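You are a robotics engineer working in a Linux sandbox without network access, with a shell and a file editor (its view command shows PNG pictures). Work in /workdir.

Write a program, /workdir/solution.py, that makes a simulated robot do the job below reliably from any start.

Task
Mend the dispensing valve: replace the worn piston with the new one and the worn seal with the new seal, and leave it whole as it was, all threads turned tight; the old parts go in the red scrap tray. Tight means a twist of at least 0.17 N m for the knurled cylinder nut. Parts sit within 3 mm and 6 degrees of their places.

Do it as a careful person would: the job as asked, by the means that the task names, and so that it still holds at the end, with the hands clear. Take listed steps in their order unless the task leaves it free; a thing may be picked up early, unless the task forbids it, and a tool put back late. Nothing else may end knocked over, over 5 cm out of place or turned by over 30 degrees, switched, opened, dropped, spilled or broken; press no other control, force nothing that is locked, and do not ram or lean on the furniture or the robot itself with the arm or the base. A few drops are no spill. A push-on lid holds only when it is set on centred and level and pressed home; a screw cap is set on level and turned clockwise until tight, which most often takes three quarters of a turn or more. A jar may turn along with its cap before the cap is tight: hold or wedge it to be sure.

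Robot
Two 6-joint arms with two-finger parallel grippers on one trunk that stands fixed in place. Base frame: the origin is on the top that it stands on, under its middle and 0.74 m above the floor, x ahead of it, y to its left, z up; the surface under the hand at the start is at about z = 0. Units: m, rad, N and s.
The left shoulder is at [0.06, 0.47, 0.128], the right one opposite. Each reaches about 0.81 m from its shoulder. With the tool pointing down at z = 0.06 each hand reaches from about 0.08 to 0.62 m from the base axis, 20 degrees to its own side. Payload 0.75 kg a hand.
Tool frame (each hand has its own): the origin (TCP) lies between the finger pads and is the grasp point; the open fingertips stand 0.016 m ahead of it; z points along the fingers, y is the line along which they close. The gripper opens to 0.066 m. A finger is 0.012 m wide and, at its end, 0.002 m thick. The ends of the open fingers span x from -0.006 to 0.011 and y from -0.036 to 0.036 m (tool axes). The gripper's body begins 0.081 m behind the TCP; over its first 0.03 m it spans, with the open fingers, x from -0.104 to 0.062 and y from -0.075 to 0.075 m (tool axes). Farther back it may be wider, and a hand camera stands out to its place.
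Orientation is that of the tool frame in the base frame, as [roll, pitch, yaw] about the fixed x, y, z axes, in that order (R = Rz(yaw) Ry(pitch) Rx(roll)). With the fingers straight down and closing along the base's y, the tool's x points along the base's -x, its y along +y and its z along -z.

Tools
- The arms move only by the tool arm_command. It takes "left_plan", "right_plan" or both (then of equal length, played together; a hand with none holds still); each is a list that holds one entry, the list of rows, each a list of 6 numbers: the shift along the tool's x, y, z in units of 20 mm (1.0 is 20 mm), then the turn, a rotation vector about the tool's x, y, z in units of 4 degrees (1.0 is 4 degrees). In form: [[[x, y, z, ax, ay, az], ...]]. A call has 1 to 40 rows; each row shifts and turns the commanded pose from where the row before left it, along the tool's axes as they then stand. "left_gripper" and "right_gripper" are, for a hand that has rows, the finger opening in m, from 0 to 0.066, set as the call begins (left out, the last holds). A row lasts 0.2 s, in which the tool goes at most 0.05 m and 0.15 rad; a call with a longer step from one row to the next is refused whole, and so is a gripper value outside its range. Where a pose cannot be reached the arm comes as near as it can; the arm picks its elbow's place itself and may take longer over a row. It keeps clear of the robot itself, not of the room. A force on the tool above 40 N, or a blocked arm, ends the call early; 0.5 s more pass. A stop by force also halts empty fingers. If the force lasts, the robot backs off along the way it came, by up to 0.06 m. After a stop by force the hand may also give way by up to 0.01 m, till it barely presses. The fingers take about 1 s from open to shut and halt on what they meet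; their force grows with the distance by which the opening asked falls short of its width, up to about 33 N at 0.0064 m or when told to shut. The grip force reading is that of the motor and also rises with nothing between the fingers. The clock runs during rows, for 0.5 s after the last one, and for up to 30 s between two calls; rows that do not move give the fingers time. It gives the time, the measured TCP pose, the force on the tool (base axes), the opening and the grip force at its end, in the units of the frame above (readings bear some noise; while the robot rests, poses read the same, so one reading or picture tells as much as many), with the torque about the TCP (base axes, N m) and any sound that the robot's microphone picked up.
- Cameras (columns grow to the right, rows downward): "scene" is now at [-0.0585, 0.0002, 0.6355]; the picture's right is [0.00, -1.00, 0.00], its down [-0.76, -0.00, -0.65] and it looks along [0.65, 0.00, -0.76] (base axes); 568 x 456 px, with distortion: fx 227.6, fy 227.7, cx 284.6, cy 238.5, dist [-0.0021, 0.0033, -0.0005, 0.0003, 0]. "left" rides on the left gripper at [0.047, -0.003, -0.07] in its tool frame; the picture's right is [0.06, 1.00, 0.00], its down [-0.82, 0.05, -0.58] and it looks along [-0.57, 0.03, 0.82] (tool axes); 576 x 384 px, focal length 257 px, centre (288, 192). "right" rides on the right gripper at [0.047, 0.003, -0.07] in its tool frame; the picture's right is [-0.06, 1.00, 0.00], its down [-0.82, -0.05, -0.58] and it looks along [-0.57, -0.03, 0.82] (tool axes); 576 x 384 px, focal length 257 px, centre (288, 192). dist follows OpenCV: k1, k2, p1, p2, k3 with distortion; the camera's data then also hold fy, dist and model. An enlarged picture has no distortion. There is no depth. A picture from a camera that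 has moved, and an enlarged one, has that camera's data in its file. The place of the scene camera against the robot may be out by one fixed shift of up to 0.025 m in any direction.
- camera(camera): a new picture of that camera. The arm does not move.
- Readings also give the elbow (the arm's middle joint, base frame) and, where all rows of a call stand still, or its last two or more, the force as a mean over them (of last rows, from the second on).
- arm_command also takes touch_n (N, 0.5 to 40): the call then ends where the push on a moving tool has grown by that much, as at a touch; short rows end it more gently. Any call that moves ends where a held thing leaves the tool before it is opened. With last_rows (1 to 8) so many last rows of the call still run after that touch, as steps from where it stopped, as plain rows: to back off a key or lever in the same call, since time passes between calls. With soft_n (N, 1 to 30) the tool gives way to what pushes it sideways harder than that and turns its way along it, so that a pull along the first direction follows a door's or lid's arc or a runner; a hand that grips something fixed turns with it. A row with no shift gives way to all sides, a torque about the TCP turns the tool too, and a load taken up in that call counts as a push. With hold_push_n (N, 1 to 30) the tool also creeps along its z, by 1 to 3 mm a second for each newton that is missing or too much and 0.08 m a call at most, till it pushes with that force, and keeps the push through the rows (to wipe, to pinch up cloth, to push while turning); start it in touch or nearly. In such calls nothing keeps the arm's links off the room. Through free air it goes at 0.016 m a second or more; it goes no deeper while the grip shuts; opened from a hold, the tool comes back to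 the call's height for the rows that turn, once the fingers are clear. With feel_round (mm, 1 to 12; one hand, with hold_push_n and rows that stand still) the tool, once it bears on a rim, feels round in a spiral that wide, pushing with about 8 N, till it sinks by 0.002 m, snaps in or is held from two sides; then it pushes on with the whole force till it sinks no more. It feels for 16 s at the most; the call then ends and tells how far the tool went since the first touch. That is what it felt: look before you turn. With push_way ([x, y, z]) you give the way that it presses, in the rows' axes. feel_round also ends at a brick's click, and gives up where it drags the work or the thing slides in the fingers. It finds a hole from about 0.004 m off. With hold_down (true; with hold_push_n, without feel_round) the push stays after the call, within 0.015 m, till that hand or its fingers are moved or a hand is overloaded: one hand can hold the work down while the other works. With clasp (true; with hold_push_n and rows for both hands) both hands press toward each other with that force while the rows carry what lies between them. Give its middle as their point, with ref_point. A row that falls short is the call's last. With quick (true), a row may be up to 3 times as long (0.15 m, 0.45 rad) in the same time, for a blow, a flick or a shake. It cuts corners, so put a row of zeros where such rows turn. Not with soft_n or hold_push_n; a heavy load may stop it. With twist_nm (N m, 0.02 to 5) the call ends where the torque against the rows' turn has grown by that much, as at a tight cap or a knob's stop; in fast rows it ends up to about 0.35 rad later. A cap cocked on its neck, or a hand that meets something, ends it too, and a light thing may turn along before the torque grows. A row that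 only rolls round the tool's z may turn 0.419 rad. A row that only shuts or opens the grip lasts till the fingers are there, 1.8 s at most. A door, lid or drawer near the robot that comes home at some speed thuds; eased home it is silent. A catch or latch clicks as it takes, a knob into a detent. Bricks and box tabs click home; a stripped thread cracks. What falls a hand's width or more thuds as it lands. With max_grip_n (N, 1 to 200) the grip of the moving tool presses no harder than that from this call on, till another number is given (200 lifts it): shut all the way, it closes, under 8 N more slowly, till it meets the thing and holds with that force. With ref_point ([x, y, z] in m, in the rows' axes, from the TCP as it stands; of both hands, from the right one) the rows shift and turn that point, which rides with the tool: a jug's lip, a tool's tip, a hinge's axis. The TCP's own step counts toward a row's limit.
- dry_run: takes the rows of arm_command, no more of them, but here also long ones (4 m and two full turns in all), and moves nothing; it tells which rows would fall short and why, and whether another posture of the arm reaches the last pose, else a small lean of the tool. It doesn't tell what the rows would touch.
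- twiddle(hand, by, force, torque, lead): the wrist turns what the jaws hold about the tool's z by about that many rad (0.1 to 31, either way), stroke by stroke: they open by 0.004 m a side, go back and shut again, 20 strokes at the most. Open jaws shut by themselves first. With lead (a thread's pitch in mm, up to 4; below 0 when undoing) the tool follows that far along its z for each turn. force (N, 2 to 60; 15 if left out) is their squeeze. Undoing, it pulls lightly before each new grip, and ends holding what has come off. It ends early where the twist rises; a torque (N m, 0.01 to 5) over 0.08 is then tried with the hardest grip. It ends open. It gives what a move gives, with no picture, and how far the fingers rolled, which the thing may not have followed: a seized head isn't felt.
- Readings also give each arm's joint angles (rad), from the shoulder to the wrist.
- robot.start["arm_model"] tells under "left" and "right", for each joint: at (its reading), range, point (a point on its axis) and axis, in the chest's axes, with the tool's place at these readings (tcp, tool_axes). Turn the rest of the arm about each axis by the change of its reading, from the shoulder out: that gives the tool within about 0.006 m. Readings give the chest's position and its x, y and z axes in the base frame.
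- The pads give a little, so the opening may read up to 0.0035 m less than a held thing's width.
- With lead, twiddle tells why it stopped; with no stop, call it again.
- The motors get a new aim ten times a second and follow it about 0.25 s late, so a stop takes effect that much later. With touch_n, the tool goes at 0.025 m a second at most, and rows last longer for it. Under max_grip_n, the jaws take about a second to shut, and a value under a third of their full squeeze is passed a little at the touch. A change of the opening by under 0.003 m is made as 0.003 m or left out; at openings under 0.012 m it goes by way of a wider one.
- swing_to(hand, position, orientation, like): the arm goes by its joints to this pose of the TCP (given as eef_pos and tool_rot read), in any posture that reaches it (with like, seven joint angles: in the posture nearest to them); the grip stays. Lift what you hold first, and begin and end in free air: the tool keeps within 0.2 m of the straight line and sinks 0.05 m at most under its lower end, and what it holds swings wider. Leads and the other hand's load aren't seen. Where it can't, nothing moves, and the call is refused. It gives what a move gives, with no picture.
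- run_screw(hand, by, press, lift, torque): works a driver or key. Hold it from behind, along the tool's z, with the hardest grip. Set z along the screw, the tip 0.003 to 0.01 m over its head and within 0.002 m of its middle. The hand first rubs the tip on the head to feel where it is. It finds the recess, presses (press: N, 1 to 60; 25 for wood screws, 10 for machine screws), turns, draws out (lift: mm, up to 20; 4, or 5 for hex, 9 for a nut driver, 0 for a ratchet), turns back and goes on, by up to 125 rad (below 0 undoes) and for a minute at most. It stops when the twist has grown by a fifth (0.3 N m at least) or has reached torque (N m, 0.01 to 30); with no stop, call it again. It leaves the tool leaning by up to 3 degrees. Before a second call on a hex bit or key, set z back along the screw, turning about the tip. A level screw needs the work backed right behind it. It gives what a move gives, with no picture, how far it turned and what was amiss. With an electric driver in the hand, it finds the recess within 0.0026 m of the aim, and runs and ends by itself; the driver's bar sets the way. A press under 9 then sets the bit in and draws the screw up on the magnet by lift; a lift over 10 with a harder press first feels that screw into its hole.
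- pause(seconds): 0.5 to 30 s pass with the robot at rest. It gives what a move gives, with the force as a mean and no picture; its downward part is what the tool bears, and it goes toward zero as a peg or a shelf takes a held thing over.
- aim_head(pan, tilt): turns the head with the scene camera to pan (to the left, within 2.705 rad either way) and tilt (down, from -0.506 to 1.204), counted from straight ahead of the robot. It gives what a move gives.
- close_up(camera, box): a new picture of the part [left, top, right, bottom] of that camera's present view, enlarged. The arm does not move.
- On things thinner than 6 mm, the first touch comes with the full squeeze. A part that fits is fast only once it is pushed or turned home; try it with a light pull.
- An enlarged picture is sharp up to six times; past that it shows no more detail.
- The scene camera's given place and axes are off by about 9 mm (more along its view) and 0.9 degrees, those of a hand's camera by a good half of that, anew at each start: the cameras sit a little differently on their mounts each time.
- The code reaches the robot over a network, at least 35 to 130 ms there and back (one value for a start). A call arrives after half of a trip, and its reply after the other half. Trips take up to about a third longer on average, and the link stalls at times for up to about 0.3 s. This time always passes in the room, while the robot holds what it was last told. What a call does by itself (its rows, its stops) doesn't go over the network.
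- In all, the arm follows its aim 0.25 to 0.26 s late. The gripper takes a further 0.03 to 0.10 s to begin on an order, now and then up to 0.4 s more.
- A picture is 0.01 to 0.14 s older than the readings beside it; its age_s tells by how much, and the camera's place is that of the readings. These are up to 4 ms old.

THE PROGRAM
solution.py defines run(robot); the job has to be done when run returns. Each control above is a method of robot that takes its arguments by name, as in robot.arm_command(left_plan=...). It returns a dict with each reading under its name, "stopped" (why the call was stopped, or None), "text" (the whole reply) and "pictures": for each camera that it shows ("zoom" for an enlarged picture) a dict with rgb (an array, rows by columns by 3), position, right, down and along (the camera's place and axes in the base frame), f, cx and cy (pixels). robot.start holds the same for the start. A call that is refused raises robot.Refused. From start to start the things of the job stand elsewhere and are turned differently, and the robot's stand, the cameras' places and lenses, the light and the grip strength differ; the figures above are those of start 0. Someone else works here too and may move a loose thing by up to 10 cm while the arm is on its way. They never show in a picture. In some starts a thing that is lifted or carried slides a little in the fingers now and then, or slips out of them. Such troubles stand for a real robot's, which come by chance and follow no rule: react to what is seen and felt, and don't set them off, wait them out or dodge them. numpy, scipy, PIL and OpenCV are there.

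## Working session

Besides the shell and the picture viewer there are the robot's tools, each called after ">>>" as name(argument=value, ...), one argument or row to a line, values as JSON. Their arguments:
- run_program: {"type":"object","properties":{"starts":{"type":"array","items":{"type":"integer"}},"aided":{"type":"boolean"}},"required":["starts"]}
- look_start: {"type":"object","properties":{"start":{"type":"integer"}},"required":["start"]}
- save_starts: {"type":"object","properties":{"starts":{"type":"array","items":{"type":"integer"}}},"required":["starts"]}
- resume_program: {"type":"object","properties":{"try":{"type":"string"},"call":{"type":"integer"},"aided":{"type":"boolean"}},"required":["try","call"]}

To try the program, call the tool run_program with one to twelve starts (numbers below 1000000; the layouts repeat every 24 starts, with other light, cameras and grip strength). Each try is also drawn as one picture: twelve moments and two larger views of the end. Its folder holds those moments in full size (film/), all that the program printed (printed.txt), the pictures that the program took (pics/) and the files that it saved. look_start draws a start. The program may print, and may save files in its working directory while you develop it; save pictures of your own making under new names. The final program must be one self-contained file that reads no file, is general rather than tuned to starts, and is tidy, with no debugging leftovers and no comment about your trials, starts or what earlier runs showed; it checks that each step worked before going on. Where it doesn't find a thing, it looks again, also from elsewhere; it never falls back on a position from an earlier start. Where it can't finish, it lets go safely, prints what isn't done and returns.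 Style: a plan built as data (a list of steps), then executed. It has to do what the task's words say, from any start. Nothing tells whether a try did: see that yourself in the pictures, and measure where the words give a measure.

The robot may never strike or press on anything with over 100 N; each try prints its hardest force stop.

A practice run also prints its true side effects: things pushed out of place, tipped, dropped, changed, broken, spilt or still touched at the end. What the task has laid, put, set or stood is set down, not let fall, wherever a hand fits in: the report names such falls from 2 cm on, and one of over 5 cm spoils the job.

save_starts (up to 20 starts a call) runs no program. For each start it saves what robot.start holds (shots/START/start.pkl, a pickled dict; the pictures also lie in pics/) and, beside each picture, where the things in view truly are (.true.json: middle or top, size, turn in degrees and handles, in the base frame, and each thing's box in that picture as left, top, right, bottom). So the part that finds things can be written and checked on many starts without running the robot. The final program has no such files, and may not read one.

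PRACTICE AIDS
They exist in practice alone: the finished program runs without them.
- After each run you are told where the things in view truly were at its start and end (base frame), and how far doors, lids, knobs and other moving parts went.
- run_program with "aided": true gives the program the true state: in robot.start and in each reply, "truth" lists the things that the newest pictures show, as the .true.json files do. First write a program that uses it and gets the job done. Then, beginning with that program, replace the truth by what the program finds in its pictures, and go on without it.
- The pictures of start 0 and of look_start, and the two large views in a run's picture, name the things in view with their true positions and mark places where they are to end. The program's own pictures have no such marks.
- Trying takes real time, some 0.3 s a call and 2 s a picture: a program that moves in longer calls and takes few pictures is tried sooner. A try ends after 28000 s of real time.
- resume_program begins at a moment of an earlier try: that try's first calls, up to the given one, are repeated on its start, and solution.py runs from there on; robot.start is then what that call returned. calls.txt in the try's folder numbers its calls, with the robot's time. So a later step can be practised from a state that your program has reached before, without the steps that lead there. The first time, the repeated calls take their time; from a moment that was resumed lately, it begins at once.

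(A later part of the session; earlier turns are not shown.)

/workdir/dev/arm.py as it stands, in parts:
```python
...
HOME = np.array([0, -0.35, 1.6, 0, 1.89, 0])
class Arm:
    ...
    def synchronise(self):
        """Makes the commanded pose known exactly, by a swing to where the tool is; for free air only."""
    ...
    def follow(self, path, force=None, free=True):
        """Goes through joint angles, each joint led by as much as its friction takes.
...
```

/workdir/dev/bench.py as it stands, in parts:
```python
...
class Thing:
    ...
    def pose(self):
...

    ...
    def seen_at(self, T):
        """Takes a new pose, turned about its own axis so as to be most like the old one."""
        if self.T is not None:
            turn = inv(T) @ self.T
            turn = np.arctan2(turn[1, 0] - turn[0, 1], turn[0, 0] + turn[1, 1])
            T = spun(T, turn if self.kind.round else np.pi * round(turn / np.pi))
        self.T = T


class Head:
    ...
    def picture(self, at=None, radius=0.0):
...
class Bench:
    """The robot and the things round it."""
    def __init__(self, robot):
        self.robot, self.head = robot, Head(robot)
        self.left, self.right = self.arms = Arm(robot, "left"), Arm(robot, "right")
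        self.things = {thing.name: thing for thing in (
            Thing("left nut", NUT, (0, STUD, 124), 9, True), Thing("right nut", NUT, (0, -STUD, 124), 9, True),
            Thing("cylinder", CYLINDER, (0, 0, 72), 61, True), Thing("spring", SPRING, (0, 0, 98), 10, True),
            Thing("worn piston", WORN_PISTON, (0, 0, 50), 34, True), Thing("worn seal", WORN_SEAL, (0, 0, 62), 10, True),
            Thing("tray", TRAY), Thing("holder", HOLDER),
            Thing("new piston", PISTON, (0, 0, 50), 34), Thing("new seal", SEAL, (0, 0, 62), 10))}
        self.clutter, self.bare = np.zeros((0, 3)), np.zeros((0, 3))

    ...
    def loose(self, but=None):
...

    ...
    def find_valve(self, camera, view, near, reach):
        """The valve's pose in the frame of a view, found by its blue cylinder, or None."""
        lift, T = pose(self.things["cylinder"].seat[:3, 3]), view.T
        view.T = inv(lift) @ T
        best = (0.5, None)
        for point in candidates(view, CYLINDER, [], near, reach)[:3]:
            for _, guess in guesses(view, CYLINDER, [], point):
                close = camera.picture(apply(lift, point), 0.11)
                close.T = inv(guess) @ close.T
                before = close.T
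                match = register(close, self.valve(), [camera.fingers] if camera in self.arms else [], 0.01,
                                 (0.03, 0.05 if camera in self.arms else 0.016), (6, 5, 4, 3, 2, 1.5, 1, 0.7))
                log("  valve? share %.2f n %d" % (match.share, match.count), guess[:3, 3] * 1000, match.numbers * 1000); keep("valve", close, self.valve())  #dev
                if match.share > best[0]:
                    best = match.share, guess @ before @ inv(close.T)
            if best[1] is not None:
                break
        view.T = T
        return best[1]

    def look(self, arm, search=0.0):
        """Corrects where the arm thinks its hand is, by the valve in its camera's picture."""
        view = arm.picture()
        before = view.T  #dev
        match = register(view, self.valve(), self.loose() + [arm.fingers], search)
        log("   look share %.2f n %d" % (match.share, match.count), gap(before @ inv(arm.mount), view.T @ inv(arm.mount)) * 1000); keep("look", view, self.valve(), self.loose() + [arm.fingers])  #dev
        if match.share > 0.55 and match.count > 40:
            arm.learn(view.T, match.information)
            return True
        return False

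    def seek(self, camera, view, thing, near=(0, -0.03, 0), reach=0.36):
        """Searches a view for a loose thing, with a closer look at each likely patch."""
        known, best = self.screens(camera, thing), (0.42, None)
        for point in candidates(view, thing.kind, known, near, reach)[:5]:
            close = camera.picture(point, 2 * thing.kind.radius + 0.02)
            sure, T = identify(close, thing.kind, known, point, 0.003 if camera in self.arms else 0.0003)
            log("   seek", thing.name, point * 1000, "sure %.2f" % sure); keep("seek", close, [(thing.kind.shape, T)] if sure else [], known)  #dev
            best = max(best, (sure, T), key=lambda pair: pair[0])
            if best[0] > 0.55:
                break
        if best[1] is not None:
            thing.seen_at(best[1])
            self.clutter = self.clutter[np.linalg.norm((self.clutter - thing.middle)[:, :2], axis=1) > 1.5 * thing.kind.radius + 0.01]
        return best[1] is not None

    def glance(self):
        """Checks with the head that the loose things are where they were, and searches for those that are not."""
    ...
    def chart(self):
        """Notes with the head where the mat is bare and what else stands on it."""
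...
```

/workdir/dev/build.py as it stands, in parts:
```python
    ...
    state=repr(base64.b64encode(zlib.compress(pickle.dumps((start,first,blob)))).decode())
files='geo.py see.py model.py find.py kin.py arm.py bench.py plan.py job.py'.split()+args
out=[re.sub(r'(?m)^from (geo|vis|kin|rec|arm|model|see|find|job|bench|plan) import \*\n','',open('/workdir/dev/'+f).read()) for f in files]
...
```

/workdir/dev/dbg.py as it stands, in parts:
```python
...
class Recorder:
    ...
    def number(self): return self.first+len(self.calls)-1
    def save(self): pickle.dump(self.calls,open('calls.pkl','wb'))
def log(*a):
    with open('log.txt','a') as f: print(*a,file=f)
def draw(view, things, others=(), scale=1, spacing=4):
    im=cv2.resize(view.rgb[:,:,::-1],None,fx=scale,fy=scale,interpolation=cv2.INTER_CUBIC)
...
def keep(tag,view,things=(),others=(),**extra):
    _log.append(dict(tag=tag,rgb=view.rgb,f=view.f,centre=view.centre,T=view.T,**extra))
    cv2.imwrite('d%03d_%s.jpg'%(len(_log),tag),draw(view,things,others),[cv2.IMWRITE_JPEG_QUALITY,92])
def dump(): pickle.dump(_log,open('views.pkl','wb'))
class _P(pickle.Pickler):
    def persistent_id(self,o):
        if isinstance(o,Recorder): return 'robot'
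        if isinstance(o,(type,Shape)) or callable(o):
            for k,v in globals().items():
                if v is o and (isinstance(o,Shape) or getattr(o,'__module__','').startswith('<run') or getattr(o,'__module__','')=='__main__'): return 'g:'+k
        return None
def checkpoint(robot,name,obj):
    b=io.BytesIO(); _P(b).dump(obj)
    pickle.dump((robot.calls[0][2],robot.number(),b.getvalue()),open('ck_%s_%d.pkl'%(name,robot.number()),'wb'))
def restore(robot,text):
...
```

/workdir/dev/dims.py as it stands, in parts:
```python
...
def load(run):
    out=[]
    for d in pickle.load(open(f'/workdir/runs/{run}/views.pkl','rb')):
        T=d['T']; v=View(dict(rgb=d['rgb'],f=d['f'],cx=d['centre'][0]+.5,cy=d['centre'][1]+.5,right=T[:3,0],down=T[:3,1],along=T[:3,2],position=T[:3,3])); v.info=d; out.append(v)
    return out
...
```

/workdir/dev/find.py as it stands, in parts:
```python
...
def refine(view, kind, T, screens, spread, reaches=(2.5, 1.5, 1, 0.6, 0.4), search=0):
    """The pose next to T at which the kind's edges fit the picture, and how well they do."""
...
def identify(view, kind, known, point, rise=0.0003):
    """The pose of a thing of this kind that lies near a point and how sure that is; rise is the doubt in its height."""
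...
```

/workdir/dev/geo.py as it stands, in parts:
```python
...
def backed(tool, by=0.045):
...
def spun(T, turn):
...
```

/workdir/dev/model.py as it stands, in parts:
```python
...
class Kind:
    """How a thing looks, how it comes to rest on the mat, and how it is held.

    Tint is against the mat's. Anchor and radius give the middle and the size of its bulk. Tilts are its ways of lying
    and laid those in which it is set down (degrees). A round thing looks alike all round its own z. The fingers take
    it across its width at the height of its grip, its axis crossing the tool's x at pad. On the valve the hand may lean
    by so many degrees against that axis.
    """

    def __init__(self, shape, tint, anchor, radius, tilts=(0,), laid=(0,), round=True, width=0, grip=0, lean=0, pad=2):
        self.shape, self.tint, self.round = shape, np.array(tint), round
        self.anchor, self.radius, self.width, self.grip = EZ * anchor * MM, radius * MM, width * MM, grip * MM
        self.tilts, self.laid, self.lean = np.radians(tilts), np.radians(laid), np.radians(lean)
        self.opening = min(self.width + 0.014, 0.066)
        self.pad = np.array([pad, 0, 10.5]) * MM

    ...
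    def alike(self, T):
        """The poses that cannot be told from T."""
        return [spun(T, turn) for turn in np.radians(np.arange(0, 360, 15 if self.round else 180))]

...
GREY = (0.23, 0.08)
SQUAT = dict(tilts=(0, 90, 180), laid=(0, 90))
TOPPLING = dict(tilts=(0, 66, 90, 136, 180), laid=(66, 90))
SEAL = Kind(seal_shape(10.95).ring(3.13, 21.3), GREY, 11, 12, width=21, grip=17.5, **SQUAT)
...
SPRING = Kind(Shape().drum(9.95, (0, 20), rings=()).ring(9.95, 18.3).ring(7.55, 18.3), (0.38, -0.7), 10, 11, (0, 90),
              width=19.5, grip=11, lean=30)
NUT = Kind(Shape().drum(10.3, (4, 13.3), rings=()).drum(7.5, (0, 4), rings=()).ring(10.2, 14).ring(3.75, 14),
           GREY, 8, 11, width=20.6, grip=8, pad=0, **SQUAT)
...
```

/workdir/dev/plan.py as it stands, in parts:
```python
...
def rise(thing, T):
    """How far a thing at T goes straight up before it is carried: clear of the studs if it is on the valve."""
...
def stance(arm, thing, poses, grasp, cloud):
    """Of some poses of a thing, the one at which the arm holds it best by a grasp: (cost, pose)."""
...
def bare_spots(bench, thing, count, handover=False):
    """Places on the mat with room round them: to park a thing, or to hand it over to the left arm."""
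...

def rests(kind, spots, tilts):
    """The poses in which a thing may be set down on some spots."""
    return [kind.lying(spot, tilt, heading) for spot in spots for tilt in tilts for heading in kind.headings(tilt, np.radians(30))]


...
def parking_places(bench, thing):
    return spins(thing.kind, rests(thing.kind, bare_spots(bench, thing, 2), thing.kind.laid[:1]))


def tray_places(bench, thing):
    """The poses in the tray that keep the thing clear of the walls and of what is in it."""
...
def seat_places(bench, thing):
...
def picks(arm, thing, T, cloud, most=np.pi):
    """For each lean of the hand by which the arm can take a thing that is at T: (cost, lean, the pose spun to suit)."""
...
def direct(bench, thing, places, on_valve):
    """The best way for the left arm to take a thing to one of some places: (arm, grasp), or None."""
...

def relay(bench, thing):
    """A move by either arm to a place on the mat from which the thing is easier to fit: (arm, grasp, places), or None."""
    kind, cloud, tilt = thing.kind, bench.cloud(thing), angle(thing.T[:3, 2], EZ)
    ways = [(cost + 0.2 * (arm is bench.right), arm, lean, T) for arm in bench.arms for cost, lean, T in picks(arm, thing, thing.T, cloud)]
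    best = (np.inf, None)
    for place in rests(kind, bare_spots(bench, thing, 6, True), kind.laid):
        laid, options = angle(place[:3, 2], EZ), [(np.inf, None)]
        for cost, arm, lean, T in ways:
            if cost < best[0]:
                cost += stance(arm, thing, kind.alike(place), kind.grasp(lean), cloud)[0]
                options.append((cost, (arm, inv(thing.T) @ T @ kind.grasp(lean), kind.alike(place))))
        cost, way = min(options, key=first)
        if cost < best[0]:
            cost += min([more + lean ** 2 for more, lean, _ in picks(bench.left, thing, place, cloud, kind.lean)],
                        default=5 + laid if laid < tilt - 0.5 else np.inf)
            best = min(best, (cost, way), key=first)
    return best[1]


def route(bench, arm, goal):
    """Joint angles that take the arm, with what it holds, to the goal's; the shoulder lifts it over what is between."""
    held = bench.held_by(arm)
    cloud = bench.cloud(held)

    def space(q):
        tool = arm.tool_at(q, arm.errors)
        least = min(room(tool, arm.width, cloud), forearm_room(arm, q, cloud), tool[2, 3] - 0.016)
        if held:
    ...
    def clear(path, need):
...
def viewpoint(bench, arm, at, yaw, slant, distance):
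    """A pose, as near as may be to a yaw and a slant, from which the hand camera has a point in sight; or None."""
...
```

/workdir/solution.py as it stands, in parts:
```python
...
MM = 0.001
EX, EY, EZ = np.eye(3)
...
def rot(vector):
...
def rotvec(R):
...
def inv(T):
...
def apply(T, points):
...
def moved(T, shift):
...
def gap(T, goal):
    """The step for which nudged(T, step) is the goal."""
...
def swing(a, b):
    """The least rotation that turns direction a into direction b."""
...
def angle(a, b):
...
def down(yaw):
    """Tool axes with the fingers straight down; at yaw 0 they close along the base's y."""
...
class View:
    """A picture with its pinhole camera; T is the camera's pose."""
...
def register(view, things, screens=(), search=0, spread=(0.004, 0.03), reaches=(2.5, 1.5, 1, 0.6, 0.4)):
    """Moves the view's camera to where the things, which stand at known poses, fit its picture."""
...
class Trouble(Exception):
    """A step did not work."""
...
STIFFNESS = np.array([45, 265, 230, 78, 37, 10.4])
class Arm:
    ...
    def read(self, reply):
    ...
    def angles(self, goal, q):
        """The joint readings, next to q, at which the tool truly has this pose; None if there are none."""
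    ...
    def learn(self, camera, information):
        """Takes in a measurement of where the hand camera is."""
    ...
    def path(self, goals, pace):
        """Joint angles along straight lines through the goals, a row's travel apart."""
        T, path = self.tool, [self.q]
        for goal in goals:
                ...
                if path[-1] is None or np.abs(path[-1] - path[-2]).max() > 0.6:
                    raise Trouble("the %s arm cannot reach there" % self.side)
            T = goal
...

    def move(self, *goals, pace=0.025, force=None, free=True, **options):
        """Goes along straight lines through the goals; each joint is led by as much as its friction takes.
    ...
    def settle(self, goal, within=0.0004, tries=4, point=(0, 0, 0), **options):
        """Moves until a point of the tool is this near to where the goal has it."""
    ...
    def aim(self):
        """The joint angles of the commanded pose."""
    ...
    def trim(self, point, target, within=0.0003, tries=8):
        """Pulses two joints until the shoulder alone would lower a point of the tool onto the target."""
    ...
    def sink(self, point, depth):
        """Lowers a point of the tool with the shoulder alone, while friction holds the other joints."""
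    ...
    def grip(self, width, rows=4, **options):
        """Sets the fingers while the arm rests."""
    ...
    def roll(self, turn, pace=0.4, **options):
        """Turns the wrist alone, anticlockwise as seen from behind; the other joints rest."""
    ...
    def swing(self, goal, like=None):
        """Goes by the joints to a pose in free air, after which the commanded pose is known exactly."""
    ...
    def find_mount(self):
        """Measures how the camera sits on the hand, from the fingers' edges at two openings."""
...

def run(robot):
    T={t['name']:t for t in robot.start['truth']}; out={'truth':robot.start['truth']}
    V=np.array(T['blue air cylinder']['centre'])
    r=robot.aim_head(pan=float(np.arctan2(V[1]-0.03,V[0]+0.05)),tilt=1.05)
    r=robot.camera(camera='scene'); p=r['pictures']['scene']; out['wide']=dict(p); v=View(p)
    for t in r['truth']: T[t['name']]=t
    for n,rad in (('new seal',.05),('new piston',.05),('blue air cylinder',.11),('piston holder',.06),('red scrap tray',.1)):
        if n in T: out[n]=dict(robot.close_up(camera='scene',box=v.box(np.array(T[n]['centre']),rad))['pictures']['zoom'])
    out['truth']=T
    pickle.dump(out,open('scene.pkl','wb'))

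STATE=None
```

```bash
cd /workdir/dev; python3 - <<'E'
s=open('plan.py').read()
a=s.index("def relay("); b=s.index("def route(")
s=s[:a]+'''def relay(bench, thing):
    """A move by either arm to a place on the mat from which the thing is easier to fit: (arm, grasp, places), or None."""
    kind, cloud, tilt = thing.kind, bench.cloud(thing), angle(thing.T[:3, 2], EZ)
    ways = [(cost + 0.2 * (arm is bench.right), arm, lean, T) for arm in bench.arms for cost, lean, T in picks(arm, thing, thing.T, cloud)]
    tilts = [laid for laid in kind.tilts if kind.laid <= laid <= max(tilt + 0.1, kind.laid)]
    spots, best = bare_spots(bench, thing, 6, True), (np.inf, None)
    for laid in tilts:
        least = 3 * max(laid - 0.8 - kind.lean, 0)
        for place in rests(kind, spots, laid):
            options = [(cost + stance(arm, thing, kind.alike(place), kind.grasp(lean), cloud)[0], arm, lean, T)
                       for cost, arm, lean, T in ways if cost + least < best[0]]
            cost, arm, lean, T = min(options, key=first, default=(np.inf, None, 0, None))
            if cost + least < best[0]:
                cost += min([more + turn ** 2 + 2 * (abs(turn) > kind.lean + 0.01) for more, turn, _ in
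                             picks(bench.left, thing, place, cloud, max(laid, kind.lean))], default=np.inf)
                best = min(best, (cost, (arm, inv(thing.T) @ T @ kind.grasp(lean), kind.alike(place))), key=first)
    return best[1]


'''+s[b:]
s=s.replace('''def rests(kind, spots, tilts):''','''def rests(kind, spots, tilt):''').replace("for spot in spots for tilt in tilts for heading","for spot in spots for heading").replace("thing.kind.laid[:1]","thing.kind.laid")
open('plan.py','w').write(s)
s=open('model.py').read()
s=s.replace("tilts=(0,), laid=(0,),","tilts=(0,), laid=0,").replace("and laid those in which it is set down (degrees)","and laid the one in which it is set down (degrees)")
s=s.replace('''SQUAT = dict(tilts=(0, 90, 180), laid=(0, 90))
TOPPLING = dict(tilts=(0, 66, 90, 136, 180), laid=(66, 90))''','''SQUAT = dict(tilts=(0, 90, 180))
TOPPLING = dict(tilts=(0, 66, 90, 136, 180), laid=66)''')
s=s.replace("self.opening = min(","self.step = np.pi / 12 if round else np.pi\n        self.opening = min(")
s=s.replace("np.radians(np.arange(0, 360, 15 if self.round else 180))]","np.arange(0, 6.28, self.step)]")
open('model.py','w').write(s)
s=open('bench.py').read()
s=s.replace("T = spun(T, turn if self.kind.round else np.pi * round(turn / np.pi))","T = spun(T, self.kind.step * round(turn / self.kind.step))")
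a=s.index("    def look("); b=s.index("    def seek(")
s=s[:a]+'''    def look(self, arm):
        """Corrects where the arm thinks its hand is, by the valve in its camera's picture."""
        view = arm.picture()
        before = view.T  #dev
        if not arm.calibrated:
            valve = self.find_valve(arm, view, np.zeros(3), 0.1)
            if valve is None:
                return False
            view.T = inv(valve) @ view.T
        match = register(view, self.valve(), self.loose() + [arm.fingers])
        log("   look share %.2f n %d" % (match.share, match.count), gap(before @ inv(arm.mount), view.T @ inv(arm.mount)) * 1000); keep("look", view, self.valve(), self.loose() + [arm.fingers])  #dev
        good = match.share > 0.5 and match.count > 40
        if good:
            arm.learn(view.T, match.information)
        return good

'''+s[b:]
open('bench.py','w').write(s)
E
cat > job.py <<'E'
from plan import *
# ---------------------------------------------------------------- handling

PITCH = 0.0008
STROKE = 2.85


def travel(bench, arm, tool):
    """Takes a hand to a pose by a free way, with the other arm out of it."""
    withdraw(bench, bench.right if arm is bench.left else bench.left)
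    q = arm.angles(tool)
    if q is None:
        raise Trouble("the %s arm cannot reach there" % arm.side)
    arm.follow(route(bench, arm, q))
    log("   travel t %.0f miss" % arm.last["clock"], gap(tool, arm.tool) * 1000, "q", q)  #dev
    if np.abs(arm.q - q).max() > 0.05:
        raise Trouble("the %s arm did not get there" % arm.side)


def withdraw(bench, arm):
    if np.abs(arm.q - HOME).max() > 0.06:
        arm.follow(route(bench, arm, HOME))


def calibrate(bench, arm):
    """Finds out where the arm's camera and hand truly are, from its fingers and from several views of the valve."""
    side, sights = (1 if arm is bench.left else -1), 0
    mounted = arm.find_mount()
    for yaw, slant in ((-1.0, -0.5), (-0.1, -0.3), (-1.8, -0.3), (-1.2, -0.1), (-0.6, -0.7), (-1.5, -0.7)):
        tool = viewpoint(bench, arm, EZ * 0.07, side * yaw, slant, 0.16 if arm.calibrated else 0.19)
        if tool is not None:
            travel(bench, arm, tool)
            mounted = mounted or arm.find_mount()
            if mounted and bench.look(arm):
                arm.calibrated, sights = True, sights + 1
            if sights == 3:
                return
    if sights < 2:
        raise Trouble("the %s hand's camera does not make out the valve" % arm.side)


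def scout(bench, thing, places):
    """Searches for a loose thing with the hands' cameras, over each of some places."""
    for place in places:
        for arm in sorted(bench.arms, key=lambda arm: (arm is bench.right) != (apply(inv(arm.base), place)[1] < -0.12)):
            way = place - apply(arm.base, arm.chain.points[1])
            tool = viewpoint(bench, arm, place, np.arctan2(way[1], way[0]), -0.5, 0.24)
            if tool is not None:
                if not arm.calibrated:
                    calibrate(bench, arm)
                arm.grip(0.066)
                travel(bench, arm, tool)
                if bench.seek(arm, arm.picture(), thing, place, 0.25):
                    return True
                break
    return False


def locate(bench, thing):
    """Makes sure where a thing is: by the head, then with the arms out of its sight, then by the hands' cameras."""
    last = thing.middle * [1, 1, 0] if thing.T is not None else np.array([0.1, 0, 0])
    bench.glance()
    if thing.T is None:
        for arm in bench.arms:
            withdraw(bench, arm)
        bench.glance()
        bench.chart()
    places = [last, *np.array([[0.1, 0.05, 0], [0.05, -0.15, 0], [0.05, 0.25, 0], [-0.15, 0.1, 0], [-0.15, -0.15, 0]])]
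    if thing.T is None and not scout(bench, thing, places):
        raise Trouble("the %s is nowhere to be seen" % thing.name)


def measure(bench, arm, thing, T, spread, search=0.0):
    """Fits a thing, expected at T, in a close picture from a hand's camera; None if it is not there."""
    kind = thing.kind
    view, screens = arm.picture(apply(T, kind.anchor), 1.4 * kind.radius + 0.008 + search), bench.screens(arm, thing)
    turn = min(spread[1], 0.01) if kind is SPRING else spread[1]
    found, match = refine(view, kind, T, screens, [spread[0]] * 3 + [turn] * 3, search=search)
    log("   measure", thing.name, "share %.2f n %d" % (match.share, match.count), gap(T @ pose(kind.anchor), found @ pose(kind.anchor)) * 1000); keep("measure", view, [(kind.shape, found)], screens)  #dev
    return found if match.share > (0.25 if kind is SPRING else 0.4) and match.count > 12 else None


def sight(bench, arm, thing):
    """Takes a close look at a thing that the hand is about to deal with; it must be about where it was expected."""
    expected = thing.T
    if thing.seated:
        bench.look(arm)
        if measure(bench, arm, thing, thing.T, (0.002, 0.02)) is not None:
            return
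        thing.seated = False
    else:
        view, known = arm.picture(thing.middle, 2 * thing.kind.radius + 0.02), bench.screens(arm, thing)
        sure, T = identify(view, thing.kind, known, thing.middle, 0.003)
        log("   sight", thing.name, "sure %.2f" % sure, gap(thing.T, T)[:3] * 1000 if sure else ""); keep("sight", view, [(thing.kind.shape, T)] if sure else [], known)  #dev
        if sure > 0.3:
            thing.seen_at(T)
            change = gap(expected @ pose(thing.kind.anchor), thing.T @ pose(thing.kind.anchor))
            if np.linalg.norm(change[:3]) < 0.015 and np.linalg.norm(change[3:]) < 0.3:
                return
            raise Trouble("the %s has moved" % thing.name)
    if not bench.seek(arm, arm.picture(), thing, thing.middle, 0.2):
        thing.T = None
    raise Trouble("the %s is not where it was" % thing.name)


def gripped(arm, thing):
    return -0.004 < arm.width - thing.kind.width < 0.003


def check_hold(bench, arm, thing):
    """Makes sure that the thing is in the fingers, and measures how it sits there."""
    T = measure(bench, arm, thing, thing.pose, (0.003, 0.06)) if gripped(arm, thing) else None
    if T is None and gripped(arm, thing):
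        T = measure(bench, arm, thing, thing.pose, (0.006, 0.2), 0.008)
    if T is None:
        raise Trouble("the %s is not held as it should be" % thing.name)
    thing.grasp = inv(T) @ arm.tool


def take(bench, arm, thing, grasp):
    """Grips a thing and lifts it clear."""
    if not arm.calibrated:
        calibrate(bench, arm)
    arm.grip(thing.kind.opening)
    travel(bench, arm, backed(thing.T @ grasp))
    sight(bench, arm, thing)
    arm.move(thing.T @ grasp)
    if thing.seated:
        bench.look(arm)
    else:
        T = measure(bench, arm, thing, thing.T, (0.003, 0.02))
        if T is None:
            raise Trouble("the %s is not between the fingers" % thing.name)
        thing.T = T
    arm.settle(thing.T @ grasp, 0.0012)
    arm.grip(0)
    if not gripped(arm, thing):
        raise Trouble("the fingers have missed the %s" % thing.name)
    if thing.seated and thing.kind is NUT:
        unscrew(bench, arm, thing)
    else:
        grasp = pose(inv(grasp)[:3, 3] * [0, 1, 0] + (inv(arm.tool) @ thing.T)[:3, 3] * [1, 0, 1], inv(grasp)[:3, :3])
        grasp = inv(grasp)
    thing.arm, thing.grasp, thing.was_seated, thing.seated = arm, grasp, thing.seated, False
    arm.move(moved(arm.tool, EZ * rise(thing, thing.T)), pace=0.006, free=False)
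    check_hold(bench, arm, thing)


def release(arm, thing, T):
    """Opens the fingers and draws them off a thing that is then at T."""
    arm.grip(thing.kind.opening)
    thing.arm, thing.T = None, T
    arm.move(backed(arm.tool), pace=0.008)


def hover(bench, arm, thing, places):
    """Carries the held thing to over the handiest of some places, and gives that place."""
    _, place = stance(arm, thing, places, thing.grasp, bench.cloud(thing))
    if place is None:
        raise Trouble("there is no room to put the %s" % thing.name)
    travel(bench, arm, moved(place @ thing.grasp, EZ * rise(thing, place)))
    return place


def set_down(bench, arm, thing, places, support=None):
    """Sets the held thing down on the mat, or in the support."""
    place = hover(bench, arm, thing, places)
    if support:
        before = support.T
        sight(bench, arm, support)
        place = moved(place, (support.T - before)[:3, 3] * [1, 1, 0])
    check_hold(bench, arm, thing)
    arm.move(moved(place @ thing.grasp, -0.002 * EZ), pace=0.005, free=False)
    release(arm, thing, moved(place, (thing.middle - apply(place, thing.kind.anchor)) * [1, 1, 0]))
    sight(bench, arm, thing)


def upright(arm, at):
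    """The tool's pose at a point, turned as little as it takes to point straight down."""
    return pose(at, swing(arm.tool[:3, 2], -EZ) @ arm.tool[:3, :3])


def height(arm, thing):
    """How far the held thing is above its seat."""
    return thing.pose[2, 3] - thing.seat[2, 3]


def insert(bench, arm, thing):
    """Lowers the held thing into its seat as far as it goes by itself, feeling round if it is caught at the mouth."""
    seat = hover(bench, arm, thing, seat_places(bench, thing))
    for offset in np.array([[0, 0, 0], [0, 0, 0], [1.5, 0, 0], [-1.5, 0, 0], [0, 1.5, 0], [0, -1.5, 0]]) * MM:
        mouth = moved(seat, offset + EZ * thing.entry)
        arm.move(moved(mouth @ thing.grasp, EZ * 0.005))
        bench.look(arm)
        check_hold(bench, arm, thing)
        arm.settle(moved(mouth @ thing.grasp, EZ * 0.004), 0.002)
        foot = inv(thing.grasp)[:3, 3]
        arm.trim(foot, mouth[:3, 3])
        arm.sink(foot, height(arm, thing) - thing.entry + 0.005)
        log("   sunk to", (thing.pose[:3, 3] - seat[:3, 3]) * 1000, "entry", thing.entry * 1000, "tilt", thing.pose[:2, 2] * 1000)  #dev
        if height(arm, thing) < thing.entry - 0.0015:
            return moved(seat, (thing.pose[:3, 3] - seat[:3, 3]) * [0.5, 0.5, 0])
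    raise Trouble("the %s does not go in" % thing.name)


def push_home(bench, arm, thing, seat):
    arm.move(moved(seat @ thing.grasp, -0.001 * EZ), pace=0.005, free=False)
    log("   lowered to", (thing.pose[:3, 3] - thing.seat[:3, 3]) * 1000)  #dev
    for force in (6, 14, 24):
        if height(arm, thing) > 0.001 or thing.kind is SEAL:
            arm.move(moved(arm.tool, -0.001 * EZ), force=-force * EZ)
            log("   pushed with", force, (thing.pose[:3, 3] - thing.seat[:3, 3]) * 1000, arm.last)  #dev
    if height(arm, thing) > 0.004:
        raise Trouble("the %s is stuck above its seat" % thing.name)


def regrip(arm, nut, to, at):
    """Lets go of a nut, turns the wrist back and centres the fingers on the nut again."""
    arm.grip(nut.kind.opening - 0.004)
    arm.roll(to)
    arm.settle(upright(arm, at), 0.0012)


def unscrew(bench, arm, nut):
    """Undoes the gripped nut stroke by stroke, until a light pull lifts it."""
    at = apply(nut.T, nut.kind.grasp(0)[:3, 3])
    for _ in range(16):
        start = arm.q[5]
        arm.roll(STROKE)
        at = at + EZ * PITCH * (arm.q[5] - start) / (2 * np.pi)
        before = arm.tool
        arm.move(moved(before, EZ * 0.005), pace=0.003, free=False)
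        log("   stroke", before[:3, 3] * 1000, "at %.1f" % (at[2] * 1000), "pulled %.1f" % ((arm.tool - before)[2, 3] * 1000))  #dev
        if arm.tool[2, 3] - before[2, 3] > 0.003:
            return
        regrip(arm, nut, -STROKE, at)
        measure(bench, arm, nut, pose(at - nut.kind.grasp(0)[:3, 3]), (0.002, 0.01))  #dev
        arm.grip(0)
        if not gripped(arm, nut):
            raise Trouble("the fingers have missed the %s" % nut.name)
    raise Trouble("the %s does not come off" % nut.name)


def twist(arm):
    """The clockwise torque on what the fingers hold, from how far the wrist lags."""
    return STIFFNESS[5] * (arm.q[5] + arm.band[5, 0] - arm.aim[5] - arm.band[5, 1])


def screw_on(bench, arm, nut):
    """Runs the nut, which rests on its stud, down with a grip so light that it slips there, and then tightens it."""
    for stroke in range(14):
        arm.roll(-STROKE, sink=0.003)
        log("   run down", (nut.pose[:3, 3] - nut.seat[:3, 3]) * 1000, "twist %.3f" % twist(arm), arm.last)  #dev
        if twist(arm) > 0.07:
            break
        regrip(arm, nut, STROKE, nut.seat[:3, 3] * [1, 1, 0] + EZ * arm.tool[2, 3])
        T = measure(bench, arm, nut, nut.pose, (0.002, 0.01))
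        if T is not None:
            log("   nut at", (T[:3, 3] - nut.seat[:3, 3]) * 1000)  #dev
            arm.settle(upright(arm, nut.seat[:3, 3] * [1, 1, 0] + EZ * (T[2, 3] + nut.kind.grasp(0)[2, 3])), 0.0012)
        arm.grip(0, 8)
    else:
        raise Trouble("the %s does not run down" % nut.name)
    regrip(arm, nut, 1.5, apply(nut.seat, nut.kind.grasp(0)[:3, 3]))
    arm.grip(0)
    for _ in range(40):
        arm.roll(arm.aim[5] - 0.012)
        log("   tighten q6 %.4f twist %.3f" % (arm.q[5], twist(arm)), arm.last)  #dev
        if twist(arm) > 0.27:
            return
    raise Trouble("the %s does not get tight" % nut.name)


def put_in(bench, arm, thing):
    """Fits the held thing to the valve and checks that it sits."""
    seat = insert(bench, arm, thing)
    if thing.kind is NUT:
        screw_on(bench, arm, thing)
    else:
        push_home(bench, arm, thing, seat)
    release(arm, thing, thing.seat)
    thing.seated = True
    bench.look(arm)
    T = measure(bench, arm, thing, thing.seat, (0.003, 0.04))
    if T is None or np.linalg.norm((T - thing.seat)[:3, 3]) > 0.002:
        raise Trouble("the %s does not sit right" % thing.name)


def bring(bench, thing, places, final):
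    """Takes a thing to one of its places, by way of the mat if need be."""
    for _ in range(4):
        locate(bench, thing)
        way = direct(bench, thing, places(bench, thing), thing.seated or places is seat_places)
        if way:
            take(bench, *way[:1], thing, way[1])
            final(way[0])
            return
        way = relay(bench, thing)
        if way is None:
            raise Trouble("the %s cannot be got at" % thing.name)
        arm, grasp, rest = way
        take(bench, arm, thing, grasp)
        set_down(bench, arm, thing, rest)
    raise Trouble("the %s cannot be brought round" % thing.name)


# ---------------------------------------------------------------- the job

def survey(bench, _):
    for arm in bench.arms:
        arm.synchronise()
        withdraw(bench, arm)
    for pan, tilt in ((0.15, 1.05), (-0.3, 0.9), (0.6, 0.9)):
        bench.head.turn(pan, tilt)
        valve = bench.find_valve(bench.head, bench.head.picture(), np.array([0.3, 0.05, 0]), 0.3)
        if valve is not None:
            break
    else:
        raise Trouble("the valve is nowhere to be seen")
    bench.head.fix = inv(valve)
    for arm in bench.arms:
        arm.valve = pose(valve[:3, 3] * [1, 1, 0], rot(EZ * rotvec(valve)[2]))
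    bench.glance()
    bench.chart()


def get_ready(bench, _):
    calibrate(bench, bench.left)


def take_off(bench, thing):
    bring(bench, thing, parking_places, lambda arm: set_down(bench, arm, thing, parking_places(bench, thing)))


def scrap(bench, thing):
    tray = bench.things["tray"]
    locate(bench, tray)
    bring(bench, thing, tray_places, lambda arm: set_down(bench, arm, thing, tray_places(bench, thing), tray))


def fit_on(bench, thing):
    bring(bench, thing, seat_places, lambda arm: put_in(bench, arm, thing))


def stand_back(bench, _):
    for arm in bench.arms:
        withdraw(bench, arm)


PLAN = [
    ("look over the bench", survey, None),
    ("find out where the left hand truly is", get_ready, None),
    ("take off the left nut", take_off, "left nut"),
    ("take off the right nut", take_off, "right nut"),
    ("take off the cylinder", take_off, "cylinder"),
    ("take off the spring", take_off, "spring"),
    ("put the worn piston in the tray", scrap, "worn piston"),
    ("put the worn seal in the tray", scrap, "worn seal"),
    ("fit the new seal", fit_on, "new seal"),
    ("fit the new piston", fit_on, "new piston"),
    ("fit the spring", fit_on, "spring"),
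    ("fit the cylinder", fit_on, "cylinder"),
    ("screw the right nut tight", fit_on, "right nut"),
    ("screw the left nut tight", fit_on, "left nut"),
    ("take the hands clear", stand_back, None),
]
E
python3 - <<'E'
s=open('/workdir/dev/dbg.py').read()
s=s.replace("if isinstance(o,(type,Shape)) or callable(o):","if isinstance(o,Shape):\n            for k,v in globals().items():\n                if v is o: return 'g:'+k\n        if isinstance(o,(type,Kind)) or callable(o):").replace("(isinstance(o,Shape) or getattr","(isinstance(o,Kind) or getattr")
s=s.replace("_log.append(dict(tag=tag,rgb=view.rgb,f=view.f,centre=view.centre,T=view.T,**extra))\n    cv2.imwrite('d%03d_%s.jpg'%(len(_log),tag)","_log.append(dict(tag=tag,rgb=cv2.imencode('.png',view.rgb)[1],mat=view.mat,f=view.f,centre=view.centre,T=view.T,poses=[T for _,T in things],**extra)); log('      [d%03d]'%len(_log))\n    cv2.imwrite('d%03d_%s.jpg'%(len(_log),tag)")
s=s.replace("def log(*a):\n    with open('log.txt','a') as f: print(*a,file=f)","def log(*a):\n    with open('log.txt','a') as f: print(*a,file=f,end='' if False else '\\n')")
s=s.replace("b=io.BytesIO(); _P(b).dump(obj)","b=io.BytesIO(); h=obj[1].head; w=h.whole\n    if w is not None: h.whole=dict(w,rgb=np.asarray(w['rgb'])*0)\n    _P(b).dump(obj); h.whole=w")
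s+='''
STOP=99
def run(robot):
    if STATE: robot,(k0,bench)=restore(robot,STATE)
    else: robot=Recorder(robot); k0,bench=0,Bench(robot)
    try:
        for k,(words,action,name) in enumerate(PLAN):
            if k0<=k<STOP:
                log('==',k,words,'call',robot.number(),'t %.0f'%bench.left.last['clock'])
                action(bench,bench.things.get(name)); checkpoint(robot,'s%02d'%(k+1),(k+1,bench))
    except Exception:
        log(traceback.format_exc()); print(traceback.format_exc()[-300:])
    finally: dump(); robot.save()
'''
open('/workdir/dev/dbg.py','w').write(s)
s=open('/workdir/dev/dims.py').read()
s=s.replace("T=d['T']; v=View(dict(rgb=d['rgb'],","T=d['T']; v=View(dict(rgb=d['rgb'] if d['rgb'].ndim==3 else cv2.imdecode(d['rgb'],1),").replace("v.info=d;","v.info=d; v.mat=d.get('mat');")
open('/workdir/dev/dims.py','w').write(s)
E
echo "STOP=2" > stop.py; python3 build.py dbg.py stop.py; wc ../solution.py
```

```text
 1713 10279 82368 ../solution.py
```

>>> run_program(
  starts=[0,9],
)

```text
start 0: the program ran to its end; ended at 29 s after 37 calls; force stops 0; side effects: none; picture: runs/018_start0/film.png
truly, at the start (base frame, m): new seal middle [0.4, 0.055, 0.011], turned -91.0 degrees; new piston middle [0.194, -0.207, 0.024], turned -102.0 degrees; blue air cylinder middle [0.3, 0.05, 0.098], turned -90.0 degrees; knurled cylinder nut middle [0.3, 0.079, 0.131], turned -90.0 degrees; knurled cylinder nut middle [0.3, 0.021, 0.131], turned -90.0 degrees; scrap top [0.3, 0.315, 0.004], turned -90.0 degrees; red scrap tray middle [0.3, 0.315, 0.014], turned -90.0 degrees; black valve coil middle [0.251, -0.385, 0.016], turned -90.0 degrees; blue valve coil middle [0.343, -0.385, 0.016], turned -90.0 degrees;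 manifold bar middle [0.272, -0.6, 0.035], turned -90.0 degrees; knurled coil nut middle [0.435, -0.466, 0.007], turned -90.0 degrees; blue valve coil middle [0.251, -0.323, 0.016], turned -90.0 degrees; black valve coil middle [0.343, -0.323, 0.016], turned -90.0 degrees; knurled coil nut middle [0.435, -0.408, 0.007], turned -90.0 degrees; knurled coil nut middle [0.435, -0.35, 0.007], turned -90.0 degrees; valve leaflet middle [0.616, 0.097, 0.133], turned -90.0 degrees
truly, at the end (base frame, m): new seal middle [0.4, 0.055, 0.011], turned -91.0 degrees; new piston middle [0.194, -0.207, 0.024], turned -102.0 degrees; blue air cylinder middle [0.3, 0.05, 0.098], turned -90.0 degrees; knurled cylinder nut middle [0.3, 0.079, 0.131], turned -90.0 degrees; knurled cylinder nut middle [0.3, 0.021, 0.131], turned -90.0 degrees; scrap top [0.3, 0.315, 0.004], turned -90.0 degrees; piston holder middle [0.4, -0.085, 0.019], turned -90.0 degrees; red scrap tray middle [0.3, 0.315, 0.014], turned -90.0 degrees; black valve coil middle [0.251, -0.385, 0.016], turned -90.0 degrees; blue valve coil middle [0.343, -0.385, 0.016], turned -90.0 degrees; valve leaflet middle [0.616, 0.097, 0.133], turned -90.0 degrees; manifold bar middle [0.272, -0.6, 0.035], turned -90.0 degrees; knurled coil nut middle [0.435, -0.466, 0.007], turned -90.0 degrees; blue valve coil middle [0.251, -0.323, 0.016], turned -90.0 degrees; black valve coil middle [0.343, -0.323, 0.016], turned -90.0 degrees; knurled coil nut middle [0.435, -0.408, 0.007], turned -90.0 degrees

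start 9: the program ran to its end; ended at 27 s after 28 calls; force stops 0; side effects: none; picture: runs/018_start9/film.png
truly, at the start (base frame, m): new seal middle [0.222, 0.202, 0.011], turned 42.0 degrees; new piston middle [0.275, 0.013, 0.024], turned 100.0 degrees; blue air cylinder middle [0.25, 0.1, 0.098], turned -90.0 degrees; knurled cylinder nut middle [0.25, 0.129, 0.131], turned -90.0 degrees; knurled cylinder nut middle [0.25, 0.071, 0.131], turned -90.0 degrees; scrap top [0.25, 0.365, 0.004], turned -90.0 degrees; red scrap tray middle [0.25, 0.365, 0.014], turned -90.0 degrees; manifold bar middle [0.222, -0.55, 0.035], turned -90.0 degrees; knurled coil nut middle [0.385, -0.416, 0.007], turned -90.0 degrees; blue valve coil middle [0.293, -0.335, 0.016], turned -90.0 degrees; knurled coil nut middle [0.385, -0.358, 0.007], turned -90.0 degrees; black valve coil middle [0.201, -0.335, 0.016], turned -90.0 degrees; valve island leaflet middle [0.559, -0.55, 0.133], turned -90.0 degrees; black valve coil middle [0.293, -0.273, 0.016], turned -90.0 degrees; knurled coil nut middle [0.385, -0.3, 0.007], turned -90.0 degrees; blue valve coil middle [0.201, -0.273, 0.016], turned -90.0 degrees
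truly, at the end (base frame, m): new seal middle [0.222, 0.202, 0.011], turned 42.0 degrees; new piston middle [0.275, 0.013, 0.024], turned 100.0 degrees; blue air cylinder middle [0.25, 0.1, 0.098], turned -90.0 degrees; knurled cylinder nut middle [0.25, 0.129, 0.131], turned -90.0 degrees; knurled cylinder nut middle [0.25, 0.071, 0.131], turned -90.0 degrees; scrap top [0.25, 0.365, 0.004], turned -90.0 degrees; piston holder middle [0.35, -0.035, 0.019], turned -90.0 degrees; valve leaflet middle [0.518, 0.099, 0.133], turned -84.0 degrees; red scrap tray middle [0.25, 0.365, 0.014], turned -90.0 degrees; manifold bar middle [0.222, -0.55, 0.035], turned -90.0 degrees; knurled coil nut middle [0.385, -0.416, 0.007], turned -90.0 degrees; blue valve coil middle [0.293, -0.335, 0.016], turned -90.0 degrees; knurled coil nut middle [0.385, -0.358, 0.007], turned -90.0 degrees; black valve coil middle [0.201, -0.335, 0.016], turned -90.0 degrees; valve island leaflet middle [0.559, -0.55, 0.133], turned -90.0 degrees; black valve coil middle [0.293, -0.273, 0.016], turned -90.0 degrees
```

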